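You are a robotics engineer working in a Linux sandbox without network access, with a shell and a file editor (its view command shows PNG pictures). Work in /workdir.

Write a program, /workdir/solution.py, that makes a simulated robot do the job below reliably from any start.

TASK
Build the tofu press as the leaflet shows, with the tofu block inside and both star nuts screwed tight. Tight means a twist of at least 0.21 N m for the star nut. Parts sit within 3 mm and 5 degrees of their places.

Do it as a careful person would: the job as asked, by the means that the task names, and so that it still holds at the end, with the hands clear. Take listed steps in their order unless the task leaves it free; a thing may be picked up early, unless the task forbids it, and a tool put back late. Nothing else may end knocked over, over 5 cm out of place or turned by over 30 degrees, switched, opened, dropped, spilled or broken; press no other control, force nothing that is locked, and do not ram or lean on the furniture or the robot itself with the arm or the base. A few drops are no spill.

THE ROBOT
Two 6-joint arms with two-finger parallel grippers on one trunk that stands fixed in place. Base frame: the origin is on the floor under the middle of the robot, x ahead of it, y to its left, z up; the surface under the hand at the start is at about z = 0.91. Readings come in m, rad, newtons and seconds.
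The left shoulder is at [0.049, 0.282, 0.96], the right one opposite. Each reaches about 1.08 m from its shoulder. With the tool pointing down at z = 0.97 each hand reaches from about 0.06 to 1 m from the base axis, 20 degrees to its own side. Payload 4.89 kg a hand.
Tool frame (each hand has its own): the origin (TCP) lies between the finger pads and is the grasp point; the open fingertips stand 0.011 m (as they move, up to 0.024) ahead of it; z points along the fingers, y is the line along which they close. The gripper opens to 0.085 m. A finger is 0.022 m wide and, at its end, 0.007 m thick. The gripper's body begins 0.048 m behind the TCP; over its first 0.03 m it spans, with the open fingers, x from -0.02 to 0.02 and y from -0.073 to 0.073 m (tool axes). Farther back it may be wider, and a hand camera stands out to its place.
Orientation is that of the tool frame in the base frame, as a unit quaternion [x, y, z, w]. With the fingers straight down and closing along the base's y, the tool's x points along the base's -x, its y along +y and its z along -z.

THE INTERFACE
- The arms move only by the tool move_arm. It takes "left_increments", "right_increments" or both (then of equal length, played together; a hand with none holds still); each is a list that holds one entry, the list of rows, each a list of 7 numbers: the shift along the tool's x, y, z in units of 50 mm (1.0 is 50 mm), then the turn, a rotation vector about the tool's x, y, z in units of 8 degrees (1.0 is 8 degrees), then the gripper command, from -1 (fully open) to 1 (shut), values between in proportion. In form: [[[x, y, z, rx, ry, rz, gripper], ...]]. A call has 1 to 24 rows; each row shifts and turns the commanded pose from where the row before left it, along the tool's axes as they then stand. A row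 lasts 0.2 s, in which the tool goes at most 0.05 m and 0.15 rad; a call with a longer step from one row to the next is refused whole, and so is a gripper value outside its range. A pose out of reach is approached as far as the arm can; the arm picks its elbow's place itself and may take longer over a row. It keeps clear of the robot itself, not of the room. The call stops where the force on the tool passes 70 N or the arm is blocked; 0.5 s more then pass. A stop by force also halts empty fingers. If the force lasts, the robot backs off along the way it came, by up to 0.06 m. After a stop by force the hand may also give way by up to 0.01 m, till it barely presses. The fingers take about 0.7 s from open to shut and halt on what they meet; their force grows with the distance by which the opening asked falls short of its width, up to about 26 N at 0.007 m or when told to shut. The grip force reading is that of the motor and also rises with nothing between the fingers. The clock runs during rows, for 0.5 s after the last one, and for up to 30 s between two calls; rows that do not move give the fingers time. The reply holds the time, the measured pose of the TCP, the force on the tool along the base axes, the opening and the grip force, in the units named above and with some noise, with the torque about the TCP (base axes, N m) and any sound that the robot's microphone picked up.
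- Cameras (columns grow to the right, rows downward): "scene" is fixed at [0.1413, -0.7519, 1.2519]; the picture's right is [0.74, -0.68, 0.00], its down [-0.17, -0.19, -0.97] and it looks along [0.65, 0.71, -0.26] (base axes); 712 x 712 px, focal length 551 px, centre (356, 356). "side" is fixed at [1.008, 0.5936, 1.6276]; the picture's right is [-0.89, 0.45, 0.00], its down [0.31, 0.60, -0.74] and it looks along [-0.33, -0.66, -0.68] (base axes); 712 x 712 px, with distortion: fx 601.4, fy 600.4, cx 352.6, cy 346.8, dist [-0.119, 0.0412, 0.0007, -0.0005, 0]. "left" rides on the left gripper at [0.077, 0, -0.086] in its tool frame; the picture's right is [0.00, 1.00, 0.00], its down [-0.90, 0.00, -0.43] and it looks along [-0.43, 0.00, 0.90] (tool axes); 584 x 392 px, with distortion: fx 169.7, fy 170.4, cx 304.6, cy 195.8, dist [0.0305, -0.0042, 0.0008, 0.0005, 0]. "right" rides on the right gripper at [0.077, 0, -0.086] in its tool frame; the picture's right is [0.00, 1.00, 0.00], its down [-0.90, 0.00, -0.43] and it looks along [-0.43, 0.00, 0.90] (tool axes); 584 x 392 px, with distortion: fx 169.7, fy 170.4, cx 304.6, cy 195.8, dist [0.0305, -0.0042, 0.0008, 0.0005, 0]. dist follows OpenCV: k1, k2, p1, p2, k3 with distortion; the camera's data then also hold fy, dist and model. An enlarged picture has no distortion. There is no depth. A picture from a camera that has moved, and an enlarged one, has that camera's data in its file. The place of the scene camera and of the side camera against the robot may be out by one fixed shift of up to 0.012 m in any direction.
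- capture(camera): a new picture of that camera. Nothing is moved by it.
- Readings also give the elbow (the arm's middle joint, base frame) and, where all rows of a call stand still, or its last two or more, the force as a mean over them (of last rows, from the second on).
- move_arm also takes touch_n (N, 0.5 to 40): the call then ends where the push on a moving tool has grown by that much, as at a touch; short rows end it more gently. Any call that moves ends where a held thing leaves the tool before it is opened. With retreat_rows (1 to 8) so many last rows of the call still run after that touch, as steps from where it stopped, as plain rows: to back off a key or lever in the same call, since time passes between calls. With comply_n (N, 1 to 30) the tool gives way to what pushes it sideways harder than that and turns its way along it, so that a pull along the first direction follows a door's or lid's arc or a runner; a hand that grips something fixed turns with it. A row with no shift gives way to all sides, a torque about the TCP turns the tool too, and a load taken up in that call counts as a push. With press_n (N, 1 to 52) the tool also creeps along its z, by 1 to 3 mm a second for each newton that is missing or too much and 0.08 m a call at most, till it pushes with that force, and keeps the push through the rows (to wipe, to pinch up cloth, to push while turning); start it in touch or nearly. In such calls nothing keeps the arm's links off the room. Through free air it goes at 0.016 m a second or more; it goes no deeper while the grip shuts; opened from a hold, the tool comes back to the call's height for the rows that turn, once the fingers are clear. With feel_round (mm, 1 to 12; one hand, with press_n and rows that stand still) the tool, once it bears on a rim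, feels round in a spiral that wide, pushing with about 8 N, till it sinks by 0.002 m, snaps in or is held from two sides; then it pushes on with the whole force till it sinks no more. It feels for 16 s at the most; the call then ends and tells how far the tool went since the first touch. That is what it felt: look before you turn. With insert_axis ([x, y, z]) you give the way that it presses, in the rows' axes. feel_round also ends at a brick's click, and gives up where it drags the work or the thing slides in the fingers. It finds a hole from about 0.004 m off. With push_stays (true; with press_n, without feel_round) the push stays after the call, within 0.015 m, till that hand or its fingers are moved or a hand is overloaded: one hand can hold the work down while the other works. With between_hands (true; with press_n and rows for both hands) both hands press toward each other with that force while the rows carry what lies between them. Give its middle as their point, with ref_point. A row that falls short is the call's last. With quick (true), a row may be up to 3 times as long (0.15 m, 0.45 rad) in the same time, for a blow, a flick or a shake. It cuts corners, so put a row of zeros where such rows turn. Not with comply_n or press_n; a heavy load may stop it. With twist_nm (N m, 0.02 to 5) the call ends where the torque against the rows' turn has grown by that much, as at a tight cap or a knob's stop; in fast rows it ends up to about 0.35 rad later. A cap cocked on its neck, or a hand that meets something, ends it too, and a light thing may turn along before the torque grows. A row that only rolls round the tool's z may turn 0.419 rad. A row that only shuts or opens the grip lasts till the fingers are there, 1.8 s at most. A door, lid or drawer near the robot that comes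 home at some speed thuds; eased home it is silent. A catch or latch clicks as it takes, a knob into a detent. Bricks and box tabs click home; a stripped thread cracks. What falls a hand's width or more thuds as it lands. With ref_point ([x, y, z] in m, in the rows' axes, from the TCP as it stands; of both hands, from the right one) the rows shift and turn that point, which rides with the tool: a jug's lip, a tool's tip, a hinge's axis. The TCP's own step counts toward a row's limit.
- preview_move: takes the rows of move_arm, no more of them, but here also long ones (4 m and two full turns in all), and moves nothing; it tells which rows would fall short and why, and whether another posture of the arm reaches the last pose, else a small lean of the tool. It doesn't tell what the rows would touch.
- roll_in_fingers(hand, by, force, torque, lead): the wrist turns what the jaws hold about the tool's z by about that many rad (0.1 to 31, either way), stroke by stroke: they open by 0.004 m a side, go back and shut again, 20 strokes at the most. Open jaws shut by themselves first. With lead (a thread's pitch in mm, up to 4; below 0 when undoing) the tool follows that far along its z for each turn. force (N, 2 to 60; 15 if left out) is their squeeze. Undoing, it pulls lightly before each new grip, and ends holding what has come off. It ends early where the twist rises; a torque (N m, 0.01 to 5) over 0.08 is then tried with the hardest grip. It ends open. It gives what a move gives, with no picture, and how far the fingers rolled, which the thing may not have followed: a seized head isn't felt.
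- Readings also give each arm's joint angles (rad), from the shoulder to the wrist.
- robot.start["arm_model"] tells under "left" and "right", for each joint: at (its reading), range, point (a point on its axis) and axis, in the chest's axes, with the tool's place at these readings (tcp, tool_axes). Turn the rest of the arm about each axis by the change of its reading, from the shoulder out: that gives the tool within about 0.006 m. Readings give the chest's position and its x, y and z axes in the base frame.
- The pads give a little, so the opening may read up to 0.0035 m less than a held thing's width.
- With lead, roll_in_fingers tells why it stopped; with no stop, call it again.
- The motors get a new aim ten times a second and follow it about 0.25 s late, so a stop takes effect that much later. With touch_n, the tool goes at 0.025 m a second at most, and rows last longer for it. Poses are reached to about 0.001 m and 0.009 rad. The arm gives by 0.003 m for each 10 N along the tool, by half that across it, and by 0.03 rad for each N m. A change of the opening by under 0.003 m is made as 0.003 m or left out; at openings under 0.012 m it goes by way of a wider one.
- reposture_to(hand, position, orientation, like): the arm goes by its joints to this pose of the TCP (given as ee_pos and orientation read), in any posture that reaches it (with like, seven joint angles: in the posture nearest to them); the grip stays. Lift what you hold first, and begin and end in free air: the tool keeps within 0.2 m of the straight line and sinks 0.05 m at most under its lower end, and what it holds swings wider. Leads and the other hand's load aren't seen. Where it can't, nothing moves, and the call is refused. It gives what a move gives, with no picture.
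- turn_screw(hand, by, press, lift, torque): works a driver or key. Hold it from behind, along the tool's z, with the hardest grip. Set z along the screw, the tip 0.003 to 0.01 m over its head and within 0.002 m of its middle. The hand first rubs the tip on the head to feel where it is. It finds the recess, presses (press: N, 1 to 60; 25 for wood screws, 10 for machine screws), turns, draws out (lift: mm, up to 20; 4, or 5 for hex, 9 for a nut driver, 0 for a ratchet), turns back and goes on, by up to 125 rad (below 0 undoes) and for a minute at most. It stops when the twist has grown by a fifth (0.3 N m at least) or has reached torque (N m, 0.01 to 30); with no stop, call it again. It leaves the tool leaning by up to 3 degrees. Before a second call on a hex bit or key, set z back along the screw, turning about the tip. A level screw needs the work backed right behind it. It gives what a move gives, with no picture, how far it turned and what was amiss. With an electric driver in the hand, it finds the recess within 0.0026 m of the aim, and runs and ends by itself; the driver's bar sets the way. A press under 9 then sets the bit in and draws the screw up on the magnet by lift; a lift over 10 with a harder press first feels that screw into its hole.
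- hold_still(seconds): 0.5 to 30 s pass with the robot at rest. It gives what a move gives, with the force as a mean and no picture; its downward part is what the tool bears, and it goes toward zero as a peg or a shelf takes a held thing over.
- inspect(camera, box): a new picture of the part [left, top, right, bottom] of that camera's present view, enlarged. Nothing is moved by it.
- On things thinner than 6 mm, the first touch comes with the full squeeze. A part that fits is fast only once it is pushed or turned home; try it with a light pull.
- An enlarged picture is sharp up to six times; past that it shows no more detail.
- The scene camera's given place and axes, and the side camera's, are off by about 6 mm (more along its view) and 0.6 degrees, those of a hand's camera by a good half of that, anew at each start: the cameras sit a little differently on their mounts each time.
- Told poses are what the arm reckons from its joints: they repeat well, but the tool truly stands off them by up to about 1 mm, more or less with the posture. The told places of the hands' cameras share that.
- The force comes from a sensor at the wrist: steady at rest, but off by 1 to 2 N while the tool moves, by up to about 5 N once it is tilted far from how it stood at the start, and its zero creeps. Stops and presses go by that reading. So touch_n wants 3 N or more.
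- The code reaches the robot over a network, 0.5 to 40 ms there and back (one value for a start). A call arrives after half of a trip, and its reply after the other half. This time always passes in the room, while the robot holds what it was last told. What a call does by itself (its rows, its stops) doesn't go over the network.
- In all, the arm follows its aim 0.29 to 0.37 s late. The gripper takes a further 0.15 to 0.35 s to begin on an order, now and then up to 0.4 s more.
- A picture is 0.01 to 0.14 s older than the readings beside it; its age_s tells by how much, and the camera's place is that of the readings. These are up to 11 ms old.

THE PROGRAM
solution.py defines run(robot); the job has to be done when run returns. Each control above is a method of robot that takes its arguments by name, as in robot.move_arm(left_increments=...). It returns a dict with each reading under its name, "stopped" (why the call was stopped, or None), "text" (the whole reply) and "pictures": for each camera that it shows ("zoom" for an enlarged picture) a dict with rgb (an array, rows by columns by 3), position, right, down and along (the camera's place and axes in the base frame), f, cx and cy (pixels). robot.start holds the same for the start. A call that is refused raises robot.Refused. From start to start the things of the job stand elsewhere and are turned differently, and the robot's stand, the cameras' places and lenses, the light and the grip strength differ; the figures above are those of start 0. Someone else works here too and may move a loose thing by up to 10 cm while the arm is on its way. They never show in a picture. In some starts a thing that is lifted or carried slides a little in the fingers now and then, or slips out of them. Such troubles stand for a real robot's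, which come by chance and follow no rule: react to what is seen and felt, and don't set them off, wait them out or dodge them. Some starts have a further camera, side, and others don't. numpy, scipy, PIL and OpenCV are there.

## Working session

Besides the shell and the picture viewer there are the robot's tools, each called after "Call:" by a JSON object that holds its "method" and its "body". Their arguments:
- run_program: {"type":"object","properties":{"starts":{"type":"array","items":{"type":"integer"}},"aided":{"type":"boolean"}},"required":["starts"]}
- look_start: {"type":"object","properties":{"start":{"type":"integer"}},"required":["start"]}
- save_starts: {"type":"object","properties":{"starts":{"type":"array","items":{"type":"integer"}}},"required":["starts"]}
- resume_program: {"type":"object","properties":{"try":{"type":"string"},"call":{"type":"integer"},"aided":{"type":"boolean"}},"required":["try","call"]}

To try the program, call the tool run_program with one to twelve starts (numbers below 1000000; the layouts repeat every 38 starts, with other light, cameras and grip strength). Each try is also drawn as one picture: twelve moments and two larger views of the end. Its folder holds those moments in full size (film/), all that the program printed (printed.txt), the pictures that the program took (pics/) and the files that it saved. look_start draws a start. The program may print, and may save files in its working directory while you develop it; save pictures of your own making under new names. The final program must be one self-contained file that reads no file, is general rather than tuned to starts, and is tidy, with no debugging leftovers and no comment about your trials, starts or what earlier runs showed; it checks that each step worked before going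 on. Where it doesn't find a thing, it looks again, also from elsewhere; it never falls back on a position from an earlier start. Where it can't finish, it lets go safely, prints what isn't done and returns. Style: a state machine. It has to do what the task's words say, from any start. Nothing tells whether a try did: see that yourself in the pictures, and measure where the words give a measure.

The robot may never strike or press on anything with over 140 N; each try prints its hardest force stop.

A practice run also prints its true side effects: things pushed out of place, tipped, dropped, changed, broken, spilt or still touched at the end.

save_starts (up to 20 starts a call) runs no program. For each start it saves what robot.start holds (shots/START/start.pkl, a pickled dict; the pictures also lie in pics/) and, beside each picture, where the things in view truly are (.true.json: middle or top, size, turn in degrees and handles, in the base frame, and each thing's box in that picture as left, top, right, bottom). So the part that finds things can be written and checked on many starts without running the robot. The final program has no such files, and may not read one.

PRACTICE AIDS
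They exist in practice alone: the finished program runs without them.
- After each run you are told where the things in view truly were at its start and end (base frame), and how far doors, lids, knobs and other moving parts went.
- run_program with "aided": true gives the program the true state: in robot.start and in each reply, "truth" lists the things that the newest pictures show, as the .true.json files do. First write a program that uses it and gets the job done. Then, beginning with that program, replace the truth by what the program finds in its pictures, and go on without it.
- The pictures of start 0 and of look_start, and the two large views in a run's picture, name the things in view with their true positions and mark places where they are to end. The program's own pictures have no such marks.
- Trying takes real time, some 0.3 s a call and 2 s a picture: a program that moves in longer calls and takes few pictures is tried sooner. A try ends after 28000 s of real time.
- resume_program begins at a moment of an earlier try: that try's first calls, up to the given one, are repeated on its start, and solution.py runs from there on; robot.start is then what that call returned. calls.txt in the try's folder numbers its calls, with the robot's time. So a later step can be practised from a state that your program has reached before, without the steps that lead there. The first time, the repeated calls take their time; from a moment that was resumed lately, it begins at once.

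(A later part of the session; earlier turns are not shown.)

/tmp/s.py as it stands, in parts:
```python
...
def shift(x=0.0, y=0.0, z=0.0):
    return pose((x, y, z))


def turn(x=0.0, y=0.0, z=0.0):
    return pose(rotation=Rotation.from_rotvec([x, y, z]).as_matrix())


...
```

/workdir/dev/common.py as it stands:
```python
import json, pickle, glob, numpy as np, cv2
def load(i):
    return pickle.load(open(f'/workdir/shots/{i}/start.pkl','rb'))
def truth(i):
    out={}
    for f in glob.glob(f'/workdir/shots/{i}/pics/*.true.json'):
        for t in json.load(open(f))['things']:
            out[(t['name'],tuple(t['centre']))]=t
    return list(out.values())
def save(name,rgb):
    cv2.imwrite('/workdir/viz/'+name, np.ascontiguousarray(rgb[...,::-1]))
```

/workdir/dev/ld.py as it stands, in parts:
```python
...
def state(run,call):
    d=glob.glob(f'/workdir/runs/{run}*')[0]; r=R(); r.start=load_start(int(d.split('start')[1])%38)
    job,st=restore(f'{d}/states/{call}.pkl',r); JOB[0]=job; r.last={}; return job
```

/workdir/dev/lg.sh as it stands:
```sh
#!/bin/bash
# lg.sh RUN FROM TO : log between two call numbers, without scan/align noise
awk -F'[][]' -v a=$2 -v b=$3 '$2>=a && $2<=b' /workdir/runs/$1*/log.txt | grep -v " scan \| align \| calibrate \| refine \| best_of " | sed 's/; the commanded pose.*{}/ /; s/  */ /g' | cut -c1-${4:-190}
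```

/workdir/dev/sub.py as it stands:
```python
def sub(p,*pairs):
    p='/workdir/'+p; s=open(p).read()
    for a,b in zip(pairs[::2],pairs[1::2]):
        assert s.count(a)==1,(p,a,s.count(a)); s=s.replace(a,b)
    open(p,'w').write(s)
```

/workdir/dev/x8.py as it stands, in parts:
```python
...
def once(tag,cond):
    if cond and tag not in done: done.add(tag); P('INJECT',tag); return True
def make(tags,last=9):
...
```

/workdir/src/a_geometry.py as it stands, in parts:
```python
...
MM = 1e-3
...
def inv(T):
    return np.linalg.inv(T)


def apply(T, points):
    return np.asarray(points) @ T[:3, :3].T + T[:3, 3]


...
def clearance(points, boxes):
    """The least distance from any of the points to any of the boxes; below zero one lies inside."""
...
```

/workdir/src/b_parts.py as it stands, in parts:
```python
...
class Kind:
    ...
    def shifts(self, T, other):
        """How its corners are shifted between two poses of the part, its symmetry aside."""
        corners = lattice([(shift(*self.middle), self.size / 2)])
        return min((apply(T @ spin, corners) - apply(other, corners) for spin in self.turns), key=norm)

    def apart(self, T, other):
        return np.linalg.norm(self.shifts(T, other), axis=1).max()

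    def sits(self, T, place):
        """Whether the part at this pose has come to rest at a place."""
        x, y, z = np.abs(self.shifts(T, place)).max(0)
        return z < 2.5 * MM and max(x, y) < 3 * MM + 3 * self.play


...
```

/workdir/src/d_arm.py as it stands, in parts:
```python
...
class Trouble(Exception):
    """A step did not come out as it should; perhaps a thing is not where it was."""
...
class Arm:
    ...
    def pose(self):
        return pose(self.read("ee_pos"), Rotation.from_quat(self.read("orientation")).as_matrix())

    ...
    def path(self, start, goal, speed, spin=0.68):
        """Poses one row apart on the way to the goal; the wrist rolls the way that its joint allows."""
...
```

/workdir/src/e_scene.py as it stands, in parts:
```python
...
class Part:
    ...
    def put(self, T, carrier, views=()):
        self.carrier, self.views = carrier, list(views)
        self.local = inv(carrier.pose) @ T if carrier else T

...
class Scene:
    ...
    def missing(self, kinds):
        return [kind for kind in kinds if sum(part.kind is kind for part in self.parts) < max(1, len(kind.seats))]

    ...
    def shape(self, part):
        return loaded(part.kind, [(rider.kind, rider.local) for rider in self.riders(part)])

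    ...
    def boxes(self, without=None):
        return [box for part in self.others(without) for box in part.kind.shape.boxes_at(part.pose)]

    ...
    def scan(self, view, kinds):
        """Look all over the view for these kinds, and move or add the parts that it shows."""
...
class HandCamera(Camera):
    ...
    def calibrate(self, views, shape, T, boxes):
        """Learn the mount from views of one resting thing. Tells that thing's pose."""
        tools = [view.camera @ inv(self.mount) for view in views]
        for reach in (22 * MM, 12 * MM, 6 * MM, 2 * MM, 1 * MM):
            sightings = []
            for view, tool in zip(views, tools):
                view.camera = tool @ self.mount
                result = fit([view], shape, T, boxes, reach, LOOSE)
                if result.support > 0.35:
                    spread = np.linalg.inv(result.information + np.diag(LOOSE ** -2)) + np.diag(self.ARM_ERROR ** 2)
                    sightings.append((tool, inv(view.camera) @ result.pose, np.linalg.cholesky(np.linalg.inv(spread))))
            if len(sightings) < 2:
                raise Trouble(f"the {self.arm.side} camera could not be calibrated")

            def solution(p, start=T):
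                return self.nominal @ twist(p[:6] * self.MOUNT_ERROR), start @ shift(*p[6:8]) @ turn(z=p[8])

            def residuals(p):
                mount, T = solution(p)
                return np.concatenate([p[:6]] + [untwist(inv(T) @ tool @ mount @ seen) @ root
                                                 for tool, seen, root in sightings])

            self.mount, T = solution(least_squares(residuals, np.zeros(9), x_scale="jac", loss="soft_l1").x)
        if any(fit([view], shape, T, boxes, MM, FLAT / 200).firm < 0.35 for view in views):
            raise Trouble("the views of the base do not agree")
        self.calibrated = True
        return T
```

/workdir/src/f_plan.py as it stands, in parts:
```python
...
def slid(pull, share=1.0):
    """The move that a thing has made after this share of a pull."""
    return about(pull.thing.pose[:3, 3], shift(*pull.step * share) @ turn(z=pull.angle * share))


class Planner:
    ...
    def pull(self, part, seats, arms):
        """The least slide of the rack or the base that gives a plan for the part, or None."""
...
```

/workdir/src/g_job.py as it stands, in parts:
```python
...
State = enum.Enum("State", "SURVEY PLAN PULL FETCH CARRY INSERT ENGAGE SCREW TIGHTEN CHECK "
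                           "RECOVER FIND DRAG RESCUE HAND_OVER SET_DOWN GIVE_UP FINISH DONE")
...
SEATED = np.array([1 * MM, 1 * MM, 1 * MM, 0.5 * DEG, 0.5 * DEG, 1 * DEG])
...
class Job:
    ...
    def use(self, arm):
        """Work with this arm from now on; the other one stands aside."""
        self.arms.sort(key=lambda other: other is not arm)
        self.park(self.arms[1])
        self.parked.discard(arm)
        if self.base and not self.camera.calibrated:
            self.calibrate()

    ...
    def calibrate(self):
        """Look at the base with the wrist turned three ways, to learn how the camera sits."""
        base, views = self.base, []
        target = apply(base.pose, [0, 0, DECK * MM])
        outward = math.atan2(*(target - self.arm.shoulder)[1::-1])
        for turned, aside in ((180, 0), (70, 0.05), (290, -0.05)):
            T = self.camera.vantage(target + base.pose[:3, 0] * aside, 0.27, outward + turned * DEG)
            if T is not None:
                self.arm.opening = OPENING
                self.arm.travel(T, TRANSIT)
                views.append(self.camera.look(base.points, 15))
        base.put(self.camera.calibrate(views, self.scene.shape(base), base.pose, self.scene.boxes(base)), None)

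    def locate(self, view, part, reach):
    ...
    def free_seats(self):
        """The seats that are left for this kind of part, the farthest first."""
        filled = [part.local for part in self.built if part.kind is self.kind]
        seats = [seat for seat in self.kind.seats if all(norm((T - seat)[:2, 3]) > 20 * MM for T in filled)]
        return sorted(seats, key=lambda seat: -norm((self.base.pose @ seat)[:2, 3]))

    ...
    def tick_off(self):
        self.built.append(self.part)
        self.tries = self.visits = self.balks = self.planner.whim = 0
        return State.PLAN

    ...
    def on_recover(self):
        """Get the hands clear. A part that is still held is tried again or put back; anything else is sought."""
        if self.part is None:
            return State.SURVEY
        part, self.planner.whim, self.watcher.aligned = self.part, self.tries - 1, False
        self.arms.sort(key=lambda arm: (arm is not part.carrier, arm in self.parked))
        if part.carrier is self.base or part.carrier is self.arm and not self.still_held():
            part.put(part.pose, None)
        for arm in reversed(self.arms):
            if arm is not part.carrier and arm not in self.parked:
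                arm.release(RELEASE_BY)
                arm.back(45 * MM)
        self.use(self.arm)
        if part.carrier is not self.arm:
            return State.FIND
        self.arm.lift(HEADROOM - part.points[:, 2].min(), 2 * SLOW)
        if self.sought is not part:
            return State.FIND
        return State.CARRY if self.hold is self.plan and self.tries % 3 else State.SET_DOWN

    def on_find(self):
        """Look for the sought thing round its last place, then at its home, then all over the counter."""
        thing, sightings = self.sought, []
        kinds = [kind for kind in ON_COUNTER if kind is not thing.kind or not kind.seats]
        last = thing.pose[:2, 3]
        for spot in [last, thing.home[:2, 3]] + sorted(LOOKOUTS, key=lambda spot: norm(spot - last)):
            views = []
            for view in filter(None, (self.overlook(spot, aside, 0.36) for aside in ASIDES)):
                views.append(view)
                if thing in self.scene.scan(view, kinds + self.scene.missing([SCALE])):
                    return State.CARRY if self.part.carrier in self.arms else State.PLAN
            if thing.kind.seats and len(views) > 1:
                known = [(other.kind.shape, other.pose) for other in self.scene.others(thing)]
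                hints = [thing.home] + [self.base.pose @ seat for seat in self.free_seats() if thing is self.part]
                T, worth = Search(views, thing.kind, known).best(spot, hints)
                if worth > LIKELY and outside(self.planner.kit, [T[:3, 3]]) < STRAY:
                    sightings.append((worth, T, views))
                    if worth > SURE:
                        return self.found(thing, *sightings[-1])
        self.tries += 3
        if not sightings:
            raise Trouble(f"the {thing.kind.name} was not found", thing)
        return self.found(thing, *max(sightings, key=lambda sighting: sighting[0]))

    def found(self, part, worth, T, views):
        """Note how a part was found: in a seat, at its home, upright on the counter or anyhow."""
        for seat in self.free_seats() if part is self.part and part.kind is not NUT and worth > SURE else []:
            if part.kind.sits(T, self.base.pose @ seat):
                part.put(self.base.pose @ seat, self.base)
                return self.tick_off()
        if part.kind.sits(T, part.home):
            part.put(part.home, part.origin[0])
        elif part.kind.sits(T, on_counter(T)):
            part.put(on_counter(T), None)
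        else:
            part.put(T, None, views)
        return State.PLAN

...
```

```bash
cd /workdir && cat src/f_plan.py
```

```text
from e_scene import *  # build:drop


# ---------------------------------------------------------------------------
# Choosing how to take hold
# ---------------------------------------------------------------------------

HOVER = 3.5 * MM
OPEN_BY, RELEASE_BY = 12 * MM, 6 * MM
STAND_OFF = 30 * MM
STEEPEST = 56 * DEG
HANDS_APART = 3 * MM

Hold = collections.namedtuple("Hold", "cost arm tool width opening")
Plan = collections.namedtuple("Plan", "cost arm tool width opening seat")
Pull = collections.namedtuple("Pull", "cost thing handle hold step angle")
Drag = collections.namedtuple("Drag", "cost arm tool step")
Rescue = collections.namedtuple("Rescue", "cost first second meeting")


def holds(kind, arms):
    """The ways to hold a kind of part: the tool's pose in the part's frame, at a cost."""
    grip = kind.grip
    for arm, spin, offset, tilt in itertools.product(arms, kind.turns, grip.offsets, grip.tilts):
        tool = (spin @ shift(offset * MM, 0, grip.height * MM) @ downward(0, tilt * DEG)
                @ shift(z=-fingertip(grip.width * MM)))
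        cost = grip.offsets.index(offset) + grip.tilts.index(tilt) + 3 * arms.index(arm)
        yield Hold(cost, arm, tool, grip.width * MM, grip.width * MM + OPEN_BY)


def pinches(kind, arms):
    """All ways to get a kind of part between the pads, from any side."""
    middle = shift(*kind.middle)
    plain = [Faces(middle @ spin, kind.grip.width) for spin in kind.turns[:len(kind.turns) // 2]]
    plain.append(Faces(middle @ turn(x=math.pi / 2), kind.size[2] / MM))
    for faces, angle in itertools.product(plain + kind.faces, range(0, 360, 15)):
        frame, width, room = faces.frame @ turn(y=angle * DEG), faces.width * MM, min(faces.room * MM, OPEN_BY)
        x, y, z = apply(inv(frame), kind.shape.point).T
        for offset in np.array([0, -15, 15, -30, 30, -42, 42]) * MM:
            pads = [z[(np.abs(x - offset) < 7 * MM) & (np.abs(y - side * width / 2) < 1.1 * MM)] for side in (-1, 1)]
            for depth, cost in ((14, 0), (8.5, 1), (6, 3)) if min(map(len, pads)) else ():
                tool = frame @ shift(offset, 0, max(map(min, pads)) + depth * MM - fingertip(width))
                cost += abs(offset) / (15 * MM) + (OPEN_BY - room) / (1.5 * MM)
                if clearance(kind.shape.point, hand_shape(width + 3 * MM).boxes_at(tool)) > 0.6 * MM:
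                    for arm, spin in itertools.product(arms, (turn(), turn(z=math.pi))):
                        yield Hold(cost, arm, tool @ spin, width, width + room)


def backed(kind, hold, margin):
    """The tool's pose in the part's frame, drawn back from a hold till the fingertips are clear by the margin."""
    x, _, z = apply(inv(hold.tool), kind.shape.point).T
    return hold.tool @ shift(z=z[np.abs(x) < 15 * MM].min() - fingertip(hold.width) - margin)


def lean(T):
    """How far a tool is from pointing straight down."""
    return math.acos(np.clip(-T[2, 2], -1, 1))


def first_lift(kind):
    """How far a part has to go straight up to come free."""
    return kind.size[2] + 6 * MM if kind in (LONG, SHORT) else 20 * MM


def lowest_carry(kind):
    """How far down on the base the fingers can take a part: those that it fills the mould with stay outside."""
    seat = kind.seats[0][2, 3]
    return max(seat, (WALL_TOP + 2 - kind.grip.height) * MM) if kind in (GRID, TOFU) else seat


def at_seat(kind, plan, base):
    """The tool's pose at which a plan lets go of the part."""
    return base @ shift(z=lowest_carry(kind) - plan.seat[2, 3]) @ plan.seat @ plan.tool


def cheapest(options):
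    return sorted((option for option in options if option.cost < math.inf), key=lambda option: option.cost)


def dearer(option, cost):
    return option._replace(cost=option.cost + cost)


def slid(pull, share=1.0):
    """The move that a thing has made after this share of a pull."""
    return about(pull.thing.pose[:3, 3], shift(*pull.step * share) @ turn(z=pull.angle * share))


class Planner:
    """Picks an arm and a hold that reach and keep the hand clear, both where a part is and where it goes."""

    def __init__(self, scene, arms):
        self.scene, self.shoulders = scene, np.array([arm.shoulder for arm in arms])
        self.kit = self.fore = None
        self.random, self.whim = np.random.default_rng(0), 0

    def note_kit(self):
        """Nothing unknown stands between the robot and the parts that were seen."""
        points = np.vstack([part.points for part in self.scene.parts if part.kind is not SCALE])
        self.kit, self.fore = hull(points), hull(np.vstack([points, self.shoulders]))

    def reach_cost(self, arm, T, lift):
        slack = min(arm.kinematics.slack(T), arm.kinematics.slack(shift(z=lift) @ T))
        return max(0.0, 30 * MM - slack) / (8 * MM) if slack > 6 * MM else math.inf

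    def room_cost(self, arm, T, gap, points):
        """The cost of the hand standing at a pose, from what it comes near."""
        if not arm.kinematics.allows(T, 0):
            return math.inf
        boxes = hand_shape(gap).boxes_at(T)
        corners = lattice(boxes)
        room = clearance(points[np.linalg.norm(points - T[:3, 3], axis=1) < 0.2], boxes)
        if room < 0 or corners[:, 2].min() < COUNTER + MM:
            return math.inf
        beyond = outside(self.fore, corners[corners[:, 2] < TRANSIT])
        return max(0.0, 5 * MM - room) / MM + max(0.0, beyond - 25 * MM) / (5 * MM) + self.whim * self.random.random()

    def seat_cost(self, kind, plan, base, points):
        return self.room_cost(plan.arm, at_seat(kind, plan, base), plan.width + RELEASE_BY, points)

    def placings(self, part, seats, arms, base):
        """The plans whose arm reaches the seat with the base at this pose, the cheapest first."""
        kind, plans = part.kind, []
        for hold, (rank, seat) in itertools.product(holds(kind, arms), enumerate(seats)):
            for plan in (Plan(*hold, seat @ spin) for spin in kind.turns):
                lift = kind.entry + 2 * HOVER - lowest_carry(kind)
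                plans.append(dearer(plan, 3 * rank + self.reach_cost(plan.arm, at_seat(kind, plan, base), lift)))
        return cheapest(plans)

    def plan(self, part, seats, arms, moved=None, move=np.eye(4)):
        """The best plan for a part, or None. The rack or the base may be thought of as moved."""
        base = self.scene.first(BASE)
        place = (move if moved is base else np.eye(4)) @ base.pose
        start = (move if moved and moved is part.carrier else np.eye(4)) @ part.pose
        points = np.vstack([apply(move, other.points) if moved and moved in (other, other.carrier) else other.points
                            for other in self.scene.others(part)])
        plans = [dearer(plan, self.reach_cost(plan.arm, start @ plan.tool, first_lift(part.kind)))
                 for plan in self.placings(part, seats, arms, place) if lean(start @ plan.tool) < STEEPEST]
        best = Plan(math.inf, *[None] * 5)
        for plan in cheapest(plans):
            if plan.cost >= best.cost:
                break
            cost = plan.cost + self.seat_cost(part.kind, plan, place, points)
            if cost < best.cost:
                rolls = [plan.arm.kinematics.roll(T) for T in (start @ plan.tool, at_seat(part.kind, plan, place))]
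                cost += self.room_cost(plan.arm, start @ plan.tool, plan.opening, points) + np.ptp(rolls) / 3
            if cost < best.cost:
                best = plan._replace(cost=cost)
        return best if best.arm else None

    def pull(self, part, seats, arms):
        """The least slide of the rack or the base that gives a plan for the part, or None."""
        pulls = []
        for thing in [self.scene.first(BASE)] + ([part.carrier] if part.carrier else []):
            toward = self.shoulders.mean(0) - thing.pose[:3, 3]
            angles = (0, -12, 12, -24, 24) if thing.kind is RACK else (0,)
            for swing, length, angle in itertools.product(range(-60, 61, 20), (15, 25, 35, 44), angles):
                step = turn(z=swing * DEG)[:3, :3] @ unit(toward * [1, 1, 0]) * length * MM
                pulls.append(Pull((length + abs(angle)) / 6, thing, None, None, step, angle * DEG))
        best = Pull(math.inf, *[None] * 5)
        for pull in cheapest(pulls):
            if pull.cost >= best.cost:
                break
            if not self.can_slide(pull):
                continue
            plan = self.plan(part, seats, arms, pull.thing, slid(pull))
            if plan and pull.cost + plan.cost < best.cost:
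                handle, hold = self.handle(pull, arms)
                if handle:
                    best = pull._replace(cost=pull.cost + plan.cost, handle=handle, hold=hold)
        return best if best.thing else None

    def can_slide(self, pull):
        """Whether a slide stays near the thing's first place, off the other parts and within the kit."""
        thing = pull.thing
        total = slid(pull) @ thing.pose
        if norm((total - thing.home)[:2, 3]) > 45 * MM or abs(heading(inv(thing.home) @ total)) > 25 * DEG:
            return False
        outline = [(thing.pose, thing.kind.size / 2)]
        points = self.scene.points(thing) * [1, 1, 0] + COUNTER * UP
        least = min(clearance(points, outline), 3 * MM)
        return (all(clearance(apply(inv(slid(pull, share)), points), outline) >= least for share in (0.3, 0.6, 1))
                and outside(self.fore, apply(slid(pull), lattice(outline))) < 8 * MM)

    def handle(self, pull, arms):
        """The part by which a thing is best slid, and the hold on it."""
        thing = pull.thing
        handles = self.scene.riders(thing, BAR) or [thing] if thing.kind is BASE else self.scene.riders(thing)
        best = (math.inf, None, None)
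        for handle in handles:
            points = np.vstack([part.points for part in self.scene.parts if part is not handle])
            for hold in holds(handle.kind, arms):
                T = handle.pose @ hold.tool
                cost = (hold.cost + norm((T - thing.pose)[:2, 3]) / (20 * MM)
                        + self.reach_cost(hold.arm, T, 40 * MM) + self.reach_cost(hold.arm, slid(pull) @ T, 40 * MM))
                if cost < best[0] and abs(hold.arm.kinematics.roll(T)) + abs(pull.angle) < 2.85:
                    cost += self.room_cost(hold.arm, T, hold.opening, points)
                    best = (cost, handle, hold) if cost < best[0] else best
        return best[1:]

    def setting(self, part, hold):
        """The cost of setting a held part down upright at its home, and the tool's pose for it."""
        points = self.scene.points(part)
        options = [(math.inf, None)]
        if clearance(points, part.kind.shape.boxes_at(shift(z=2 * MM) @ part.home)) > -MM:
            for T in (part.home @ spin @ hold.tool for spin in part.kind.turns):
                if lean(T) < STEEPEST:
                    cost = lean(T) / (12 * DEG) + self.reach_cost(hold.arm, T, 30 * MM)
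                    options.append((cost + self.room_cost(hold.arm, T, hold.width + RELEASE_BY, points), T))
        return min(options, key=lambda option: option[0])

    def pickings(self, part, arms):
        """The pinches that get at a part as it lies, the cheapest first."""
        kind, options = part.kind, []
        points, relief = self.scene.points(part), Relief(self.scene.boxes(part))
        for hold in pinches(kind, arms):
            T, gap = part.pose @ hold.tool, hold.opening
            cost = lean(T) / (12 * DEG) + self.reach_cost(hold.arm, T, 25 * MM) if lean(T) < STEEPEST else math.inf
            if cost < math.inf and relief.gap(lattice(hand_shape(gap).boxes_at(T), (-1, 0, 1))) > 1.2 * MM:
                cost += self.room_cost(hold.arm, T, gap, points)
                cost += self.room_cost(hold.arm, part.pose @ backed(kind, hold, STAND_OFF), gap, points) / 4
                options.append(dearer(hold, cost))
        return cheapest(options)

    def rescue(self, part, seats, arms):
        """How to right a part that lies wrong: by setting it down upright, or by handing it to the other hand."""
        kind, points, base = part.kind, self.scene.points(part), self.scene.first(BASE).pose
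        firsts = self.pickings(part, arms)
        if kind in (LONG, SHORT):
            options = []
            seconds = [dearer(plan, self.seat_cost(kind, plan, base, points))
                       for plan in self.placings(part, seats, arms, base)]
        else:
            options = [Rescue(hold.cost + self.setting(part, hold)[0], hold, None, None) for hold in firsts]
            seconds = [dearer(hold, 8 + self.setting(part, hold)[0]) for hold in holds(kind, arms)]
        best = min(options + [Rescue(math.inf, None, None, None)], key=lambda option: option.cost)
        pairs = [Rescue(first.cost + second.cost + 30 * max(0.0, -first.tool[:3, 2] @ second.tool[:3, 2]) ** 3,
                        first, second, None)
                 for first, second in itertools.product(firsts, seconds) if first.arm is not second.arm]
        for pair in cheapest(pairs)[:6000]:
            if pair.cost >= best.cost - 1:
                break
            pair = dearer(pair, self.crowding(kind, pair.first, pair.second))
            if pair.cost < best.cost - 1:
                best = min([best] + self.meetings(pair), key=lambda option: option.cost)
        return best if best.cost < math.inf else None

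    @staticmethod
    def crowding(kind, first, second):
        """The cost of two hands holding one part, from how near they come to each other."""
        giver = hand_shape((first.width + first.opening) / 2).boxes_at(first.tool)
        room = math.inf
        for gap, tool in ((second.width, second.tool), (second.opening, backed(kind, second, 0))):
            taker = hand_shape(gap).boxes_at(tool)
            for a, b in ((giver, taker), (taker, giver)):
                room = min(room, clearance(lattice(a, (-1, 0, 1)), b))
                if room < HANDS_APART:
                    return math.inf
        return max(0.0, 15 * MM - room) / (2 * MM)

    def meetings(self, pair):
        """The rescue with the best pose of the part for its hand-over, over the middle of the kit; or nothing."""
        giver, taker = pair.first, pair.second
        across = unit(giver.tool[:3, 2] - taker.tool[:3, 2])
        down = giver.tool[:3, 2] + taker.tool[:3, 2] + 0.01 * taker.tool[:3, 0]
        down = unit(down - across * (down @ across))
        frame = pose((giver.tool + taker.tool)[:3, 3] / 2, np.stack([across, np.cross(down, across), down], 1))
        middle = np.mean([self.scene.first(kind).home[:3, 3] for kind in (BASE, TOFU, LID)], 0)
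        way = math.atan2(*(taker.arm.shoulder - giver.arm.shoulder)[1::-1])
        for swing, roll in sorted(itertools.product((0, 20, -20, 40, -40), (0, 20, -20, 45, -45)), key=norm):
            T = shift(*middle[:2], TRANSIT + 20 * MM) @ downward(way + swing * DEG) @ turn(x=roll * DEG) @ inv(frame)
            stances = [(hold.arm.kinematics, T @ hold.tool) for hold in (giver, taker)]
            if all(joints.allows(tool, 40 * MM) and abs(joints.roll(tool)) < 2.8 for joints, tool in stances):
                return [pair._replace(cost=pair.cost + norm((swing, roll)) / 20, meeting=T)]
        return []

    def drag(self, part, arms):
        """Where to press on a part that the fingers can't get at, and the slide that gives it most room; or None."""
        points, boxes = self.scene.points(part), part.kind.shape.boxes_at(part.pose)
        middle, outline = apply(part.pose, part.kind.middle), part.points[::4]
        beside = points[points[:, 2] > outline[:, 2].min() + 3 * MM]
        tree, relief = cKDTree(beside[:, :2]), Relief(self.scene.boxes(part))
        jam = min(relief.gap(outline), 0) - 2 * MM
        slides = []
        for way, length in itertools.product(np.c_[circle(1, 16), np.zeros(16)], np.arange(0, 91, 15) * MM):
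            step = way * length
            if (all(relief.gap(outline + share * step) > jam for share in (0.25, 0.5, 0.75, 1))
                    and outside(self.kit, [middle + step]) <= max(outside(self.kit, [middle]), 5 * MM)):
                room = min(tree.query(outline[:, :2] + step[:2])[0].min(), 25 * MM)
                slides.append(Drag((length / 8 - room) / MM + 3 * self.whim * self.random.random(), None, None, step))
        top = middle - Relief(boxes).gap(middle[None]) * UP
        for slide in cheapest(slides)[:12]:
            options = []
            for arm, azimuth, tilt in itertools.product(arms, range(0, 360, 30), (0, 20, 35)):
                T = shift(*top) @ downward(azimuth * DEG, tilt * DEG) @ shift(z=-fingertip(0))
                cost = sum(self.reach_cost(arm, U, 30 * MM) + self.room_cost(arm, U, 0, beside[beside[:, 2] > top[2]])
                           for U in (T, shift(*slide.step) @ T))
                options.append(Drag(cost + tilt / 10, arm, T, slide.step))
            if cheapest(options):
                return cheapest(options)[0]
        return None
```

```bash
cd /workdir && grep -A1 "pull base" runs/04[0-9]_*/log.txt runs/05*/log.txt | grep "== PULL" | awk '{print $1,$4,$5}' | sed 's/log.txt-\[[0-9]*\]//' | sort | uniq -c | head -30; cat src/c_xsearch.py
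```

```text
      2 runs/040_start0/ step 8
      1 runs/042_start52/ step 3
      1 runs/042_start53/ step 8
      1 runs/046_start75/ step 8
      2 runs/046_start76/ step 8
      1 runs/046_start79/ step 8
      1 runs/046_start80/ step 8
      2 runs/046_start84/ step 8
      1 runs/050_start90/ step 3
      2 runs/051_start104/ step 4
from c_vision import *  # build:drop


# ---------------------------------------------------------------------------
# Searching for a part that may lie in any attitude
# ---------------------------------------------------------------------------

TUMBLED = np.r_[[6 * MM] * 3, [8 * DEG] * 3]


def refine(views, kind, T, boxes, sigma=TUMBLED):
    """Fit a part to the views with all its freedoms."""
    for reach in (4 * MM, MM):
        result = fit(views, kind.shape, T, boxes, reach, sigma, inv(T) @ shift(*apply(T, kind.middle)))
        T = result.pose
    return result


def visible_edges(shape, eye):
    """Short segments along the edges that a shape shows to an eye in its own frame, and their weights."""
    index, weight = shape.edges_from(eye)
    half = shape.tangent[index] * shape.span[index, None] / 2
    return np.stack([shape.point[index] - half, shape.point[index] + half], 1), weight


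class Relief:
    """How high some boxes stand over each spot of the counter."""

    CELL = 2 * MM

    def __init__(self, boxes):
        self.map = np.full(np.ceil(np.ptp(WORKSPACE, axis=0) / self.CELL).astype(int), COUNTER)
        for T, half in boxes:
            points = apply(T, np.stack(np.meshgrid(*(np.linspace(-h, h, int(2 * h / MM) + 2) for h in half)), -1))
            np.maximum.at(self.map, self.cells(points), points[..., 2])
        self.map = ndimage.grey_erosion(self.map, 3)

    def cells(self, points):
        index = ((points[..., :2] - WORKSPACE[0]) / self.CELL).astype(int).clip(0, np.array(self.map.shape) - 1)
        return index[..., 0], index[..., 1]

    def gap(self, points):
        """How far each set of points could still fall."""
        return (points[..., 2] - self.map[self.cells(points)]).min(-1)


class Clues:
    """A view's colour, and for each direction its distances to the edges that no known segment explains."""

    BINS = 12

    def __init__(self, view, colours, explained):
        self.view, self.colour = view, likeness(view.lab, colours)
        dy, dx = np.gradient(view.lab, axis=(0, 1))
        slope = np.sqrt((dx * dx + dy * dy).sum(2)) * 50 / np.clip(view.lab[..., 0], 25, 50)
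        angle = np.arctan2(2 * (dx * dy).sum(2), (dx * dx - dy * dy).sum(2)) / 2
        rows, columns = np.indices(slope.shape, np.float32)
        edges = slope > 2.2
        for side in (-1, 1):
            beside = columns + side * np.cos(angle), rows + side * np.sin(angle)
            edges &= slope >= cv2.remap(slope, *beside, cv2.INTER_LINEAR)
        known, layers = np.rint(view.project(explained)).astype(np.int32), []
        for way in np.arange(self.BINS) * math.pi / self.BINS:
            fresh = (edges & (np.abs(wrap(angle + math.pi / 2 - way, math.pi)) < 16 * DEG)).astype(np.uint8)
            alike = np.abs(wrap(self.slant(view.project(explained)) - way, math.pi)) < 35 * DEG
            cv2.polylines(fresh, list(known[alike]), False, 0, 3)
            layers.append(cv2.distanceTransform(1 - fresh, cv2.DIST_L2, 3))
        self.distance = np.array(layers)

    @staticmethod
    def slant(segments):
        along = segments[..., 1, :] - segments[..., 0, :]
        return np.arctan2(along[..., 1], along[..., 0])

    def spots(self, pixels):
        index = np.rint(pixels).astype(int).clip(0, self.view.size - 1)
        return index[..., 1], index[..., 0]

    def tint(self, points):
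        return self.colour[self.spots(self.view.project(points))]

    def support(self, segments, blur):
        pixels = self.view.project(segments)
        way = np.rint(self.slant(pixels) * self.BINS / math.pi).astype(int) % self.BINS
        return np.exp(-0.5 * (self.distance[(way, *self.spots(pixels.mean(-2)))] / blur) ** 2)


class Search:
    """Strews guesses where the views show a part's colour, drops them onto the known things, given as shapes
    with their poses, and nudges them toward the edges that those things do not explain."""

    def __init__(self, views, kind, known):
        self.views, self.kind, self.random = views, kind, np.random.default_rng(0)
        self.boxes = [box for shape, T in known for box in shape.boxes_at(T)]
        self.relief, self.clues = Relief(self.boxes), []
        for view in views:
            segments = np.vstack([apply(T, visible_edges(shape, apply(inv(T), view.eye))[0]) for shape, T in known])
            self.clues.append(Clues(view, kind.colours, segments[view.sees(segments.mean(1), self.boxes)]))
        self.ways = unit(self.random.normal(size=(300, 3)))
        self.outlines = np.array([self.outline(way) for way in self.ways]) - kind.middle
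        self.body = self.random.permutation(lattice(kind.shape.boxes, (-1, -0.5, 0, 0.5, 1)))[:120] - kind.middle
        self.skin = 0.8 * (self.random.choice(kind.shape.point, 24) - kind.middle)

    def outline(self, way, count=40):
        segments, weight = visible_edges(self.kind.shape, self.kind.middle + 0.35 * way)
        return segments[np.searchsorted(np.cumsum(weight), (np.arange(count) + 0.5) * weight.sum() / count)]

    @staticmethod
    def placed(points, R, p):
        return points @ R.transpose(0, 2, 1) + p[:, None]

    def rate(self, R, p, blur):
        """The worth of guesses, given as rotations and the places of the part's middle."""
        skin, score = self.placed(self.skin, R, p), 0
        for clues in self.clues:
            way = (np.einsum("nij,ni->nj", R, clues.view.eye - p) @ self.ways.T).argmax(1)
            segments = self.placed(self.outlines[way].reshape(len(p), -1, 3), R, p).reshape(len(p), -1, 2, 3)
            tint = np.minimum(0.3 + 1.2 * clues.tint(skin).mean(1), 1)
            score += clues.support(segments, blur).mean(1) * tint / len(self.clues)
        return score - self.unrest(R, p)

    def unrest(self, R, p):
        """How much it speaks against guesses that they sink into the known things or float over them."""
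        gap = self.relief.gap(self.placed(self.body, R, p))
        return np.maximum(-gap - 3 * MM, 0) / (60 * MM) + np.maximum(gap - 3 * MM, 0) / (300 * MM)

    def strew(self, near, count=5000):
        random = self.random
        spots = np.c_[random.normal(near[:2], 0.09, (4 * count, 2)), np.zeros(4 * count)]
        spots[:, 2] = 6 * MM - self.relief.gap(spots[:, None])
        odds = np.mean([clues.tint(spots) for clues in self.clues], 0) ** 2 + 1e-3
        p = random.choice(spots, count, p=odds / odds.sum())
        lean = random.normal(size=(count, 3)) * [1, 1, 0] * random.choice([0, 10, 30], (count, 1)) * DEG
        rest = np.c_[random.integers(4, size=count) * math.pi / 2, random.uniform(0, 2 * math.pi, count)]
        R = (Rotation.from_rotvec(lean) * Rotation.from_euler("xz", rest)).as_matrix()
        p[:, 2] -= self.relief.gap(self.placed(self.body, R, p))
        return R, p, self.rate(R, p, 4.0)

    def guesses(self, near, count=10):
        R, p, score = (np.concatenate(column) for column in zip(*(self.strew(near) for _ in range(20))))
        for keep, blur in ((2500, 4.0), (1200, 3.0), (600, 2.0), (300, 1.3)):
            best = np.argsort(-score)[:keep]
            R, p = R[best], p[best]
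            score = self.rate(R, p, blur)
            for _ in range(25):
                step = self.random.normal(size=(keep, 6)) * self.random.integers(2, size=(keep, 6)) * blur * MM
                turned = Rotation.from_rotvec(step[:, 3:] * 4 / norm(self.kind.size)).as_matrix() @ R
                trial = self.rate(turned, p + step[:, :3], blur)
                better = trial > score
                R[better], score[better] = turned[better], trial[better]
                p[better] += step[better, :3]
        poses = []
        for k in np.argsort(-score):
            T = pose(p[k], R[k]) @ shift(*-self.kind.middle)
            if len(poses) < count and all(self.kind.apart(T, other) > 5 * MM for other in poses):
                poses.append(T)
        return poses

    def worth(self, result):
        R, p = result.pose[None, :3, :3], apply(result.pose, [self.kind.middle])
        tint = np.mean([clues.tint(self.placed(self.skin, R, p)) for clues in self.clues])
        if tint < 0.15 or result.firm < 0.7 * self.kind.proof:
            return 0.0
        return result.support * min(1.0, 0.5 + result.seen) - min(self.unrest(R, p)[0], 0.12)

    def best(self, near, hints):
        """The part's likeliest pose near a spot, at one of the hinted poses or upright anywhere, and its worth."""
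        kind = self.kind
        upright = [T for view in self.views
                   for T in candidates(view, kind.shape, shift(z=COUNTER), kind.colours, kind.period, 2)
                   if self.relief.gap(apply(T, self.body + kind.middle)) > -6 * MM]
        results = [refine(self.views, kind, T, self.boxes) for T in hints + upright + self.guesses(near)]
        T = max(results, key=self.worth).pose
        results.append(refine(self.views, kind, T @ kind.flip, self.boxes))
        result = max(results, key=self.worth)
        overturned = kind.reversible and result.pose[2, 2] < 0
        return result.pose @ kind.flip if overturned else result.pose, self.worth(result)
```

```bash
cd /workdir && cat > dev/ed1.py <<'EOF'
import sys; sys.path.insert(0,'dev')
from sub import sub
sub('src/e_scene.py',
'''            if len(sightings) < 2:
                raise Trouble(f"the {self.arm.side} camera could not be calibrated")
''','''            if len(sightings) < 2:
                break
''',
'''        if any(fit([view], shape, T, boxes, MM, FLAT / 200).firm < 0.35 for view in views):
            raise Trouble("the views of the base do not agree")
        self.calibrated = True
        return T
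''','''        agreeing = [fit([view], shape, T, boxes, MM, FLAT / 200).firm > 0.35 for view in views]
        self.calibrated = len(sightings) > 1 and all(agreeing)
        self.mount = self.mount if self.calibrated else self.nominal
        return T
''')
sub('src/g_job.py',
'''        if self.base and not self.camera.calibrated:
            self.calibrate()''','''        if self.base not in (None, self.sought) and not self.camera.calibrated:
            self.calibrate()''',
'''        base.put(self.camera.calibrate(views, self.scene.shape(base), base.pose, self.scene.boxes(base)), None)
''','''        T = self.camera.calibrate(views, self.scene.shape(base), base.pose, self.scene.boxes(base))
        if not self.camera.calibrated:
            raise Trouble("the views of the base do not agree", base)
        base.put(T, None)
''',
'''        if self.part is None:
            return State.SURVEY
''','''        if self.part is None:
            self.scene.parts = [part for part in self.scene.parts if part is not self.sought]
            return State.SURVEY
''',
'''                if thing in self.scene.scan(view, kinds + self.scene.missing([SCALE])):
''','''                if thing in self.scene.scan(view, kinds + self.scene.missing([SCALE])):
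                    self.sought = None
''',
'''            if part.kind.sits(T, self.base.pose @ seat):
                part.put(self.base.pose @ seat, self.base)
                return self.tick_off()
''','''            place = self.base.pose @ seat
            seated = fit(views, part.kind.shape, place, self.scene.boxes(part), MM, SEATED)
            if part.kind.sits(T, place) or part.kind.apart(T, place) < 6 * MM and seated.support > worth - 0.03:
                part.put(place, self.base)
                return self.tick_off()
''')
sub('src/f_plan.py',
'''        return (all(clearance(apply(inv(slid(pull, share)), points), outline) >= least for share in (0.3, 0.6, 1))
                and outside''','''        return (least > -4 * MM
                and all(clearance(apply(inv(slid(pull, share)), points), outline) >= least for share in (0.3, 0.6, 1))
                and outside''')
EOF
python dev/ed1.py; cat dev/ld.py; grep -n "def clearance" -A14 src/a_geometry.py; grep -n "pull base" -B12 runs/042_start52/log.txt runs/050_start90/log.txt | grep -v "best_of\|scan" | cut -c1-170 | head -30
```

```text
"""Load a saved state offline."""
import sys,glob; sys.path[:0]=['/workdir/src','/workdir/dev']
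import hooks
from hooks import *
from common import load as load_start, save
hooks.LOG[0]=sys.stdout
class R:
    Refused=KeyError
def state(run,call):
    d=glob.glob(f'/workdir/runs/{run}*')[0]; r=R(); r.start=load_start(int(d.split('start')[1])%38)
    job,st=restore(f'{d}/states/{call}.pkl',r); JOB[0]=job; r.last={}; return job
193:def clearance(points, boxes):
194-    """The least distance from any of the points to any of the boxes; below zero one lies inside."""
195-    if not len(points) or not boxes:
196-        return math.inf
197-    T, half = (np.array(column) for column in zip(*boxes))
198-    out = np.abs(T[:, :3, :3].transpose(0, 2, 1) @ (points.T - T[:, :3, 3:])) - half[..., None]
199-    deepest = out.max(1).min()
200-    return deepest if deepest < 0 else math.sqrt((np.maximum(out, 0) ** 2).sum(1).min())
201-
202-
203-def hull(points):
204-    """The outline round points, as seen from above."""
205-    return cv2.convexHull(points[:, :2].astype(np.float32))
206-
207-
runs/042_start52/log.txt-209-[141]      v45+46 reckon short board r1 sup 0.77 firm 0.77 seen 0.63 d [ 0.11  0.56  0.05 -0.12  0.02  0.37] 
runs/042_start52/log.txt-210-[141]      v45+46 reckon short board r10 sup 0.77 firm 0.77 seen 0.63 d [-0.02  0.76  0.35  0.12  0.18  0.39] 
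runs/042_start52/log.txt-211-[141]      part in seat [ 0.81 -0.21 -0.02 -0.34 -0.13 -0.11] in hand [-0.25  0.78 -2.48  0.29  0.34 -0.26]
runs/042_start52/log.txt-212-[142]      grip 16.0 gap 0.016 0.0
runs/042_start52/log.txt-213-[143]      truth short mould board off [ 0.95  0.01 -0.52] {'yaw': 143.0, 'tilt': 0} yaw believed 143.0
runs/042_start52/log.txt-214-[143] == CHECK step 2 right sim 310.5 real 672 cpu 72
runs/042_start52/log.txt-215-[145]      v47 watch base r5 sup 0.70 firm 0.69 seen 0.74 d [-0.18  0.17  0.34  0.01  0.05  0.03] 
runs/042_start52/log.txt-216-[145]      v48 align base r3 sup 0.75 firm 0.74 seen 0.85 d [-0.02 -0.29  0.17 -0.01  0.02 -0.01] 
runs/042_start52/log.txt-217-[145]      v47+48 on_check short board r1 sup 0.79 firm 0.78 seen 0.75 d [ 0.64 -0.11  0.26  0.41  0.05 -0.09] 
runs/042_start52/log.txt-218-[145]      v47+48 on_check short board r10 sup 0.79 firm 0.77 seen 0.74 d [ 0.53  0.23  0.24  0.8   0.1  -0.09] 
runs/042_start52/log.txt-219-[145]      truth short mould board off [ 1.19  0.09 -0.3 ] {'yaw': 143.0, 'tilt': 0} yaw believed 143.0
runs/042_start52/log.txt-220-[145] == PLAN step 3 right sim 310.5 real 675 cpu 72
runs/042_start52/log.txt:221:[145]    pull base [-6.78 13.38  0.  ] 0.0
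--
runs/050_start90/log.txt-210-[130]      v42+43 reckon short board r1 sup 0.71 firm 0.62 seen 0.69 d [-0.49 -0.48 -0.   -0.21  0.23 -0.03] 
runs/050_start90/log.txt-211-[130]      v42+43 reckon short board r10 sup 0.71 firm 0.62 seen 0.69 d [-0.51 -0.48 -0.01 -0.2   0.27 -0.05] 
runs/050_start90/log.txt-212-[130]      part in seat [-0.81 -0.03  1.16 -0.05 -0.35  0.07] in hand [-0.9   0.27  0.99 -0.19  0.26 -0.08]
runs/050_start90/log.txt-213-[131]      grip 16.0 gap 0.016 0.0
runs/050_start90/log.txt-214-[132]      truth short mould board off [ 0.57 -0.76 -0.11] {'yaw': -37.0, 'tilt': 0} yaw believed -37.1
runs/050_start90/log.txt-215-[132] == CHECK step 2 left sim 326.1 real 913 cpu 99
runs/050_start90/log.txt-216-[134]      v44 watch base r5 sup 0.65 firm 0.65 seen 0.76 d [-0.03  0.11 -0.19 -0.09 -0.01 -0.02] 
runs/050_start90/log.txt-217-[134]      v45 align base r3 sup 0.79 firm 0.78 seen 0.78 d [-0.64 -0.38 -0.08 -0.05 -0.    0.04] 
runs/050_start90/log.txt-218-[134]      v44+45 on_check short board r1 sup 0.71 firm 0.62 seen 0.79 d [-0.32 -0.24 -0.07 -0.31  0.01  0.13] 
runs/050_start90/log.txt-219-[134]      v44+45 on_check short board r10 sup 0.72 firm 0.63 seen 0.79 d [-0.29 -0.48 -0.09 -0.59 -0.    0.13] 
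runs/050_start90/log.txt-220-[134]      truth short mould board off [ 0.69 -0.83  0.19] {'yaw': -37.0, 'tilt': 0} yaw believed -37.1
runs/050_start90/log.txt-221-[134] == PLAN step 3 left sim 326.1 real 917 cpu 100
runs/050_start90/log.txt:222:[134]    pull base [-6.81 13.37  0.  ] 0.0
```

```bash
cd /workdir && dev/lg.sh 042_start52 145 158 150; grep -n "^\[15[0-9]\].*base r" runs/042_start52/log.txt | cut -c1-140 | head -5; dev/lg.sh 050_start90 134 146 150;  grep -n "^\[14[0-6]\].*base r" runs/050_start90/log.txt | cut -c1-140 | head -5; ls runs/051_start104/states | head -50 | tr '\n' ' '
```

```text
[145] v47 watch base r5 sup 0.70 firm 0.69 seen 0.74 d [-0.18 0.17 0.34 0.01 0.05 0.03] 
[145] v47+48 on_check short board r1 sup 0.79 firm 0.78 seen 0.75 d [ 0.64 -0.11 0.26 0.41 0.05 -0.09] 
[145] v47+48 on_check short board r10 sup 0.79 firm 0.77 seen 0.74 d [ 0.53 0.23 0.24 0.8 0.1 -0.09] 
[145] truth short mould board off [ 1.19 0.09 -0.3 ] {'yaw': 143.0, 'tilt': 0} yaw believed 143.0
[145] == PLAN step 3 right sim 310.5 real 675 cpu 72
[145] pull base [-6.78 13.38 0. ] 0.0
[145] == PULL step 3 right sim 310.5 real 678 cpu 74
[148] v49 locate base r12 sup 0.74 firm 0.71 seen 0.86 d [ 0.68 -0.42 0. -0. 0. 0.07] 
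[150] feel False short [-0. 0.58 0.08] F [1.2 0.5 1.3] M [-0.06 0.2 0. ]
[151] grip 0.0 gap 0.018 22.3
[153] grip 24.0 gap 0.0236 0.2
[155] v50 locate base r8 sup 0.71 firm 0.62 seen 0.81 d [ 0.05 -3.81 0. 0. 0. -3.19] 
[155] == PLAN step 3 right sim 335.2 real 719 cpu 74
[155] plan short board left cost 7.2 tool [14.75 -0. 57.21] tilt 30 seat [-50.4 0. 20. ]
[155] == FETCH step 3 right sim 335.2 real 719 cpu 74
227:[155]      v50 locate base r8 sup 0.71 firm 0.62 seen 0.81 d [ 0.05 -3.81  0.    0.    0.   -3.19] 
[134] v44 watch base r5 sup 0.65 firm 0.65 seen 0.76 d [-0.03 0.11 -0.19 -0.09 -0.01 -0.02] 
[134] v44+45 on_check short board r1 sup 0.71 firm 0.62 seen 0.79 d [-0.32 -0.24 -0.07 -0.31 0.01 0.13] 
[134] v44+45 on_check short board r10 sup 0.72 firm 0.63 seen 0.79 d [-0.29 -0.48 -0.09 -0.59 -0. 0.13] 
[134] truth short mould board off [ 0.69 -0.83 0.19] {'yaw': -37.0, 'tilt': 0} yaw believed -37.1
[134] == PLAN step 3 left sim 326.1 real 917 cpu 100
[134] pull base [-6.81 13.37 0. ] 0.0
[134] == PULL step 3 left sim 326.1 real 919 cpu 100
[137] v46 locate base r12 sup 0.67 firm 0.66 seen 0.88 d [0.17 0.23 0. 0. 0. 0.01] 
[139] feel False short [0.04 0.52 0.2 ] F [0.9 0. 0.6] M [-0.02 0.12 0.01]
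[140] grip 0.0 gap 0.018 37.4
[142] grip 24.0 gap 0.0245 0.1
[144] v47 locate base r8 sup 0.67 firm 0.63 seen 0.86 d [-0.68 -4.14 0. 0. 0. -3.7 ] 
[144] == PLAN step 3 left sim 351.3 real 958 cpu 101
[144] plan short board left cost 4.2 tool [14.75 -0. 57.21] tilt 30 seat [-50.4 0. 20. ]
[144] == FETCH step 3 left sim 351.3 real 958 cpu 101
[146] v48 locate rack r12 sup 0.56 firm 0.53 seen 0.92 d [-0.75 -0.69 0. 0. 0. 0.08] 
[146] v48 locate short board r3 sup 0.42 firm 0.20 seen 1.00 d [-2.69 -0.16 0. 0. -0. -0.02] 
[146] PRINT fetch: the short board is not where it was
[146] == RECOVER step 3 left sim 356.2 real 965 cpu 102
228:[144]      v47 locate base r8 sup 0.67 firm 0.63 seen 0.86 d [-0.68 -4.14  0.    0.    0.   -3.7 ] 
0.pkl 100.pkl 102.pkl 110.pkl 111.pkl 113.pkl 119.pkl 127.pkl 131.pkl 142.pkl 144.pkl 150.pkl 158.pkl 161.pkl 171.pkl 173.pkl 18.pkl 180.pkl 190.pkl 192.pkl 204.pkl 214.pkl 216.pkl 218.pkl 225.pkl 227.pkl 229.pkl 235.pkl 246.pkl 249.pkl 251.pkl 254.pkl 259.pkl 272.pkl 274.pkl 34.pkl 37.pkl 46.pkl 48.pkl 55.pkl 58.pkl 68.pkl 70.pkl 77.pkl 85.pkl 89.pkl 
```

```bash
cd /workdir && cat > dev/t1.py <<'EOF'
import sys; sys.path.insert(0,'/workdir/dev')
from ld import *
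job=state('051_start104',180); p=job.part
place=job.base.pose@job.free_seats()[0]
r=fit(p.views,p.kind.shape,place,job.scene.boxes(p),MM,SEATED)
print(r.support,r.firm,r.seen,p.kind.apart(p.pose,place),np.abs(p.kind.shifts(p.pose,place)).max(0))
print(job.planner.pull(p,job.free_seats(),job.arms))
EOF
python dev/t1.py 2>&1 | tail -4; cat dev/stub.py
```

```text
0.7553964734719959 0.7392358648764391 0.7723112710607628 0.0026245176433289516 [0. 0. 0.]
None
import sys; sys.path.insert(0,'/workdir/dev')
from hooks import run
```

```bash
cd /workdir && cat > solution.py <<'EOF'
import sys; sys.path.insert(0,'/workdir/dev')
import x8, hooks
from x8 import *
def run(robot):
    if K==101: X=make(['base0'],0)
    elif K==104: X=make(['check0','check1'],1)
    else:
        B=make([],0)
        class X(B):
            def calibrate(s):
                if once('cal',True): s.base.put(shift(-.05,.04)@s.base.pose@turn(z=10*DEG),None)
                return B.calibrate(s)
    hooks.run(robot,job=X)
EOF
```

```text
(no output)
```

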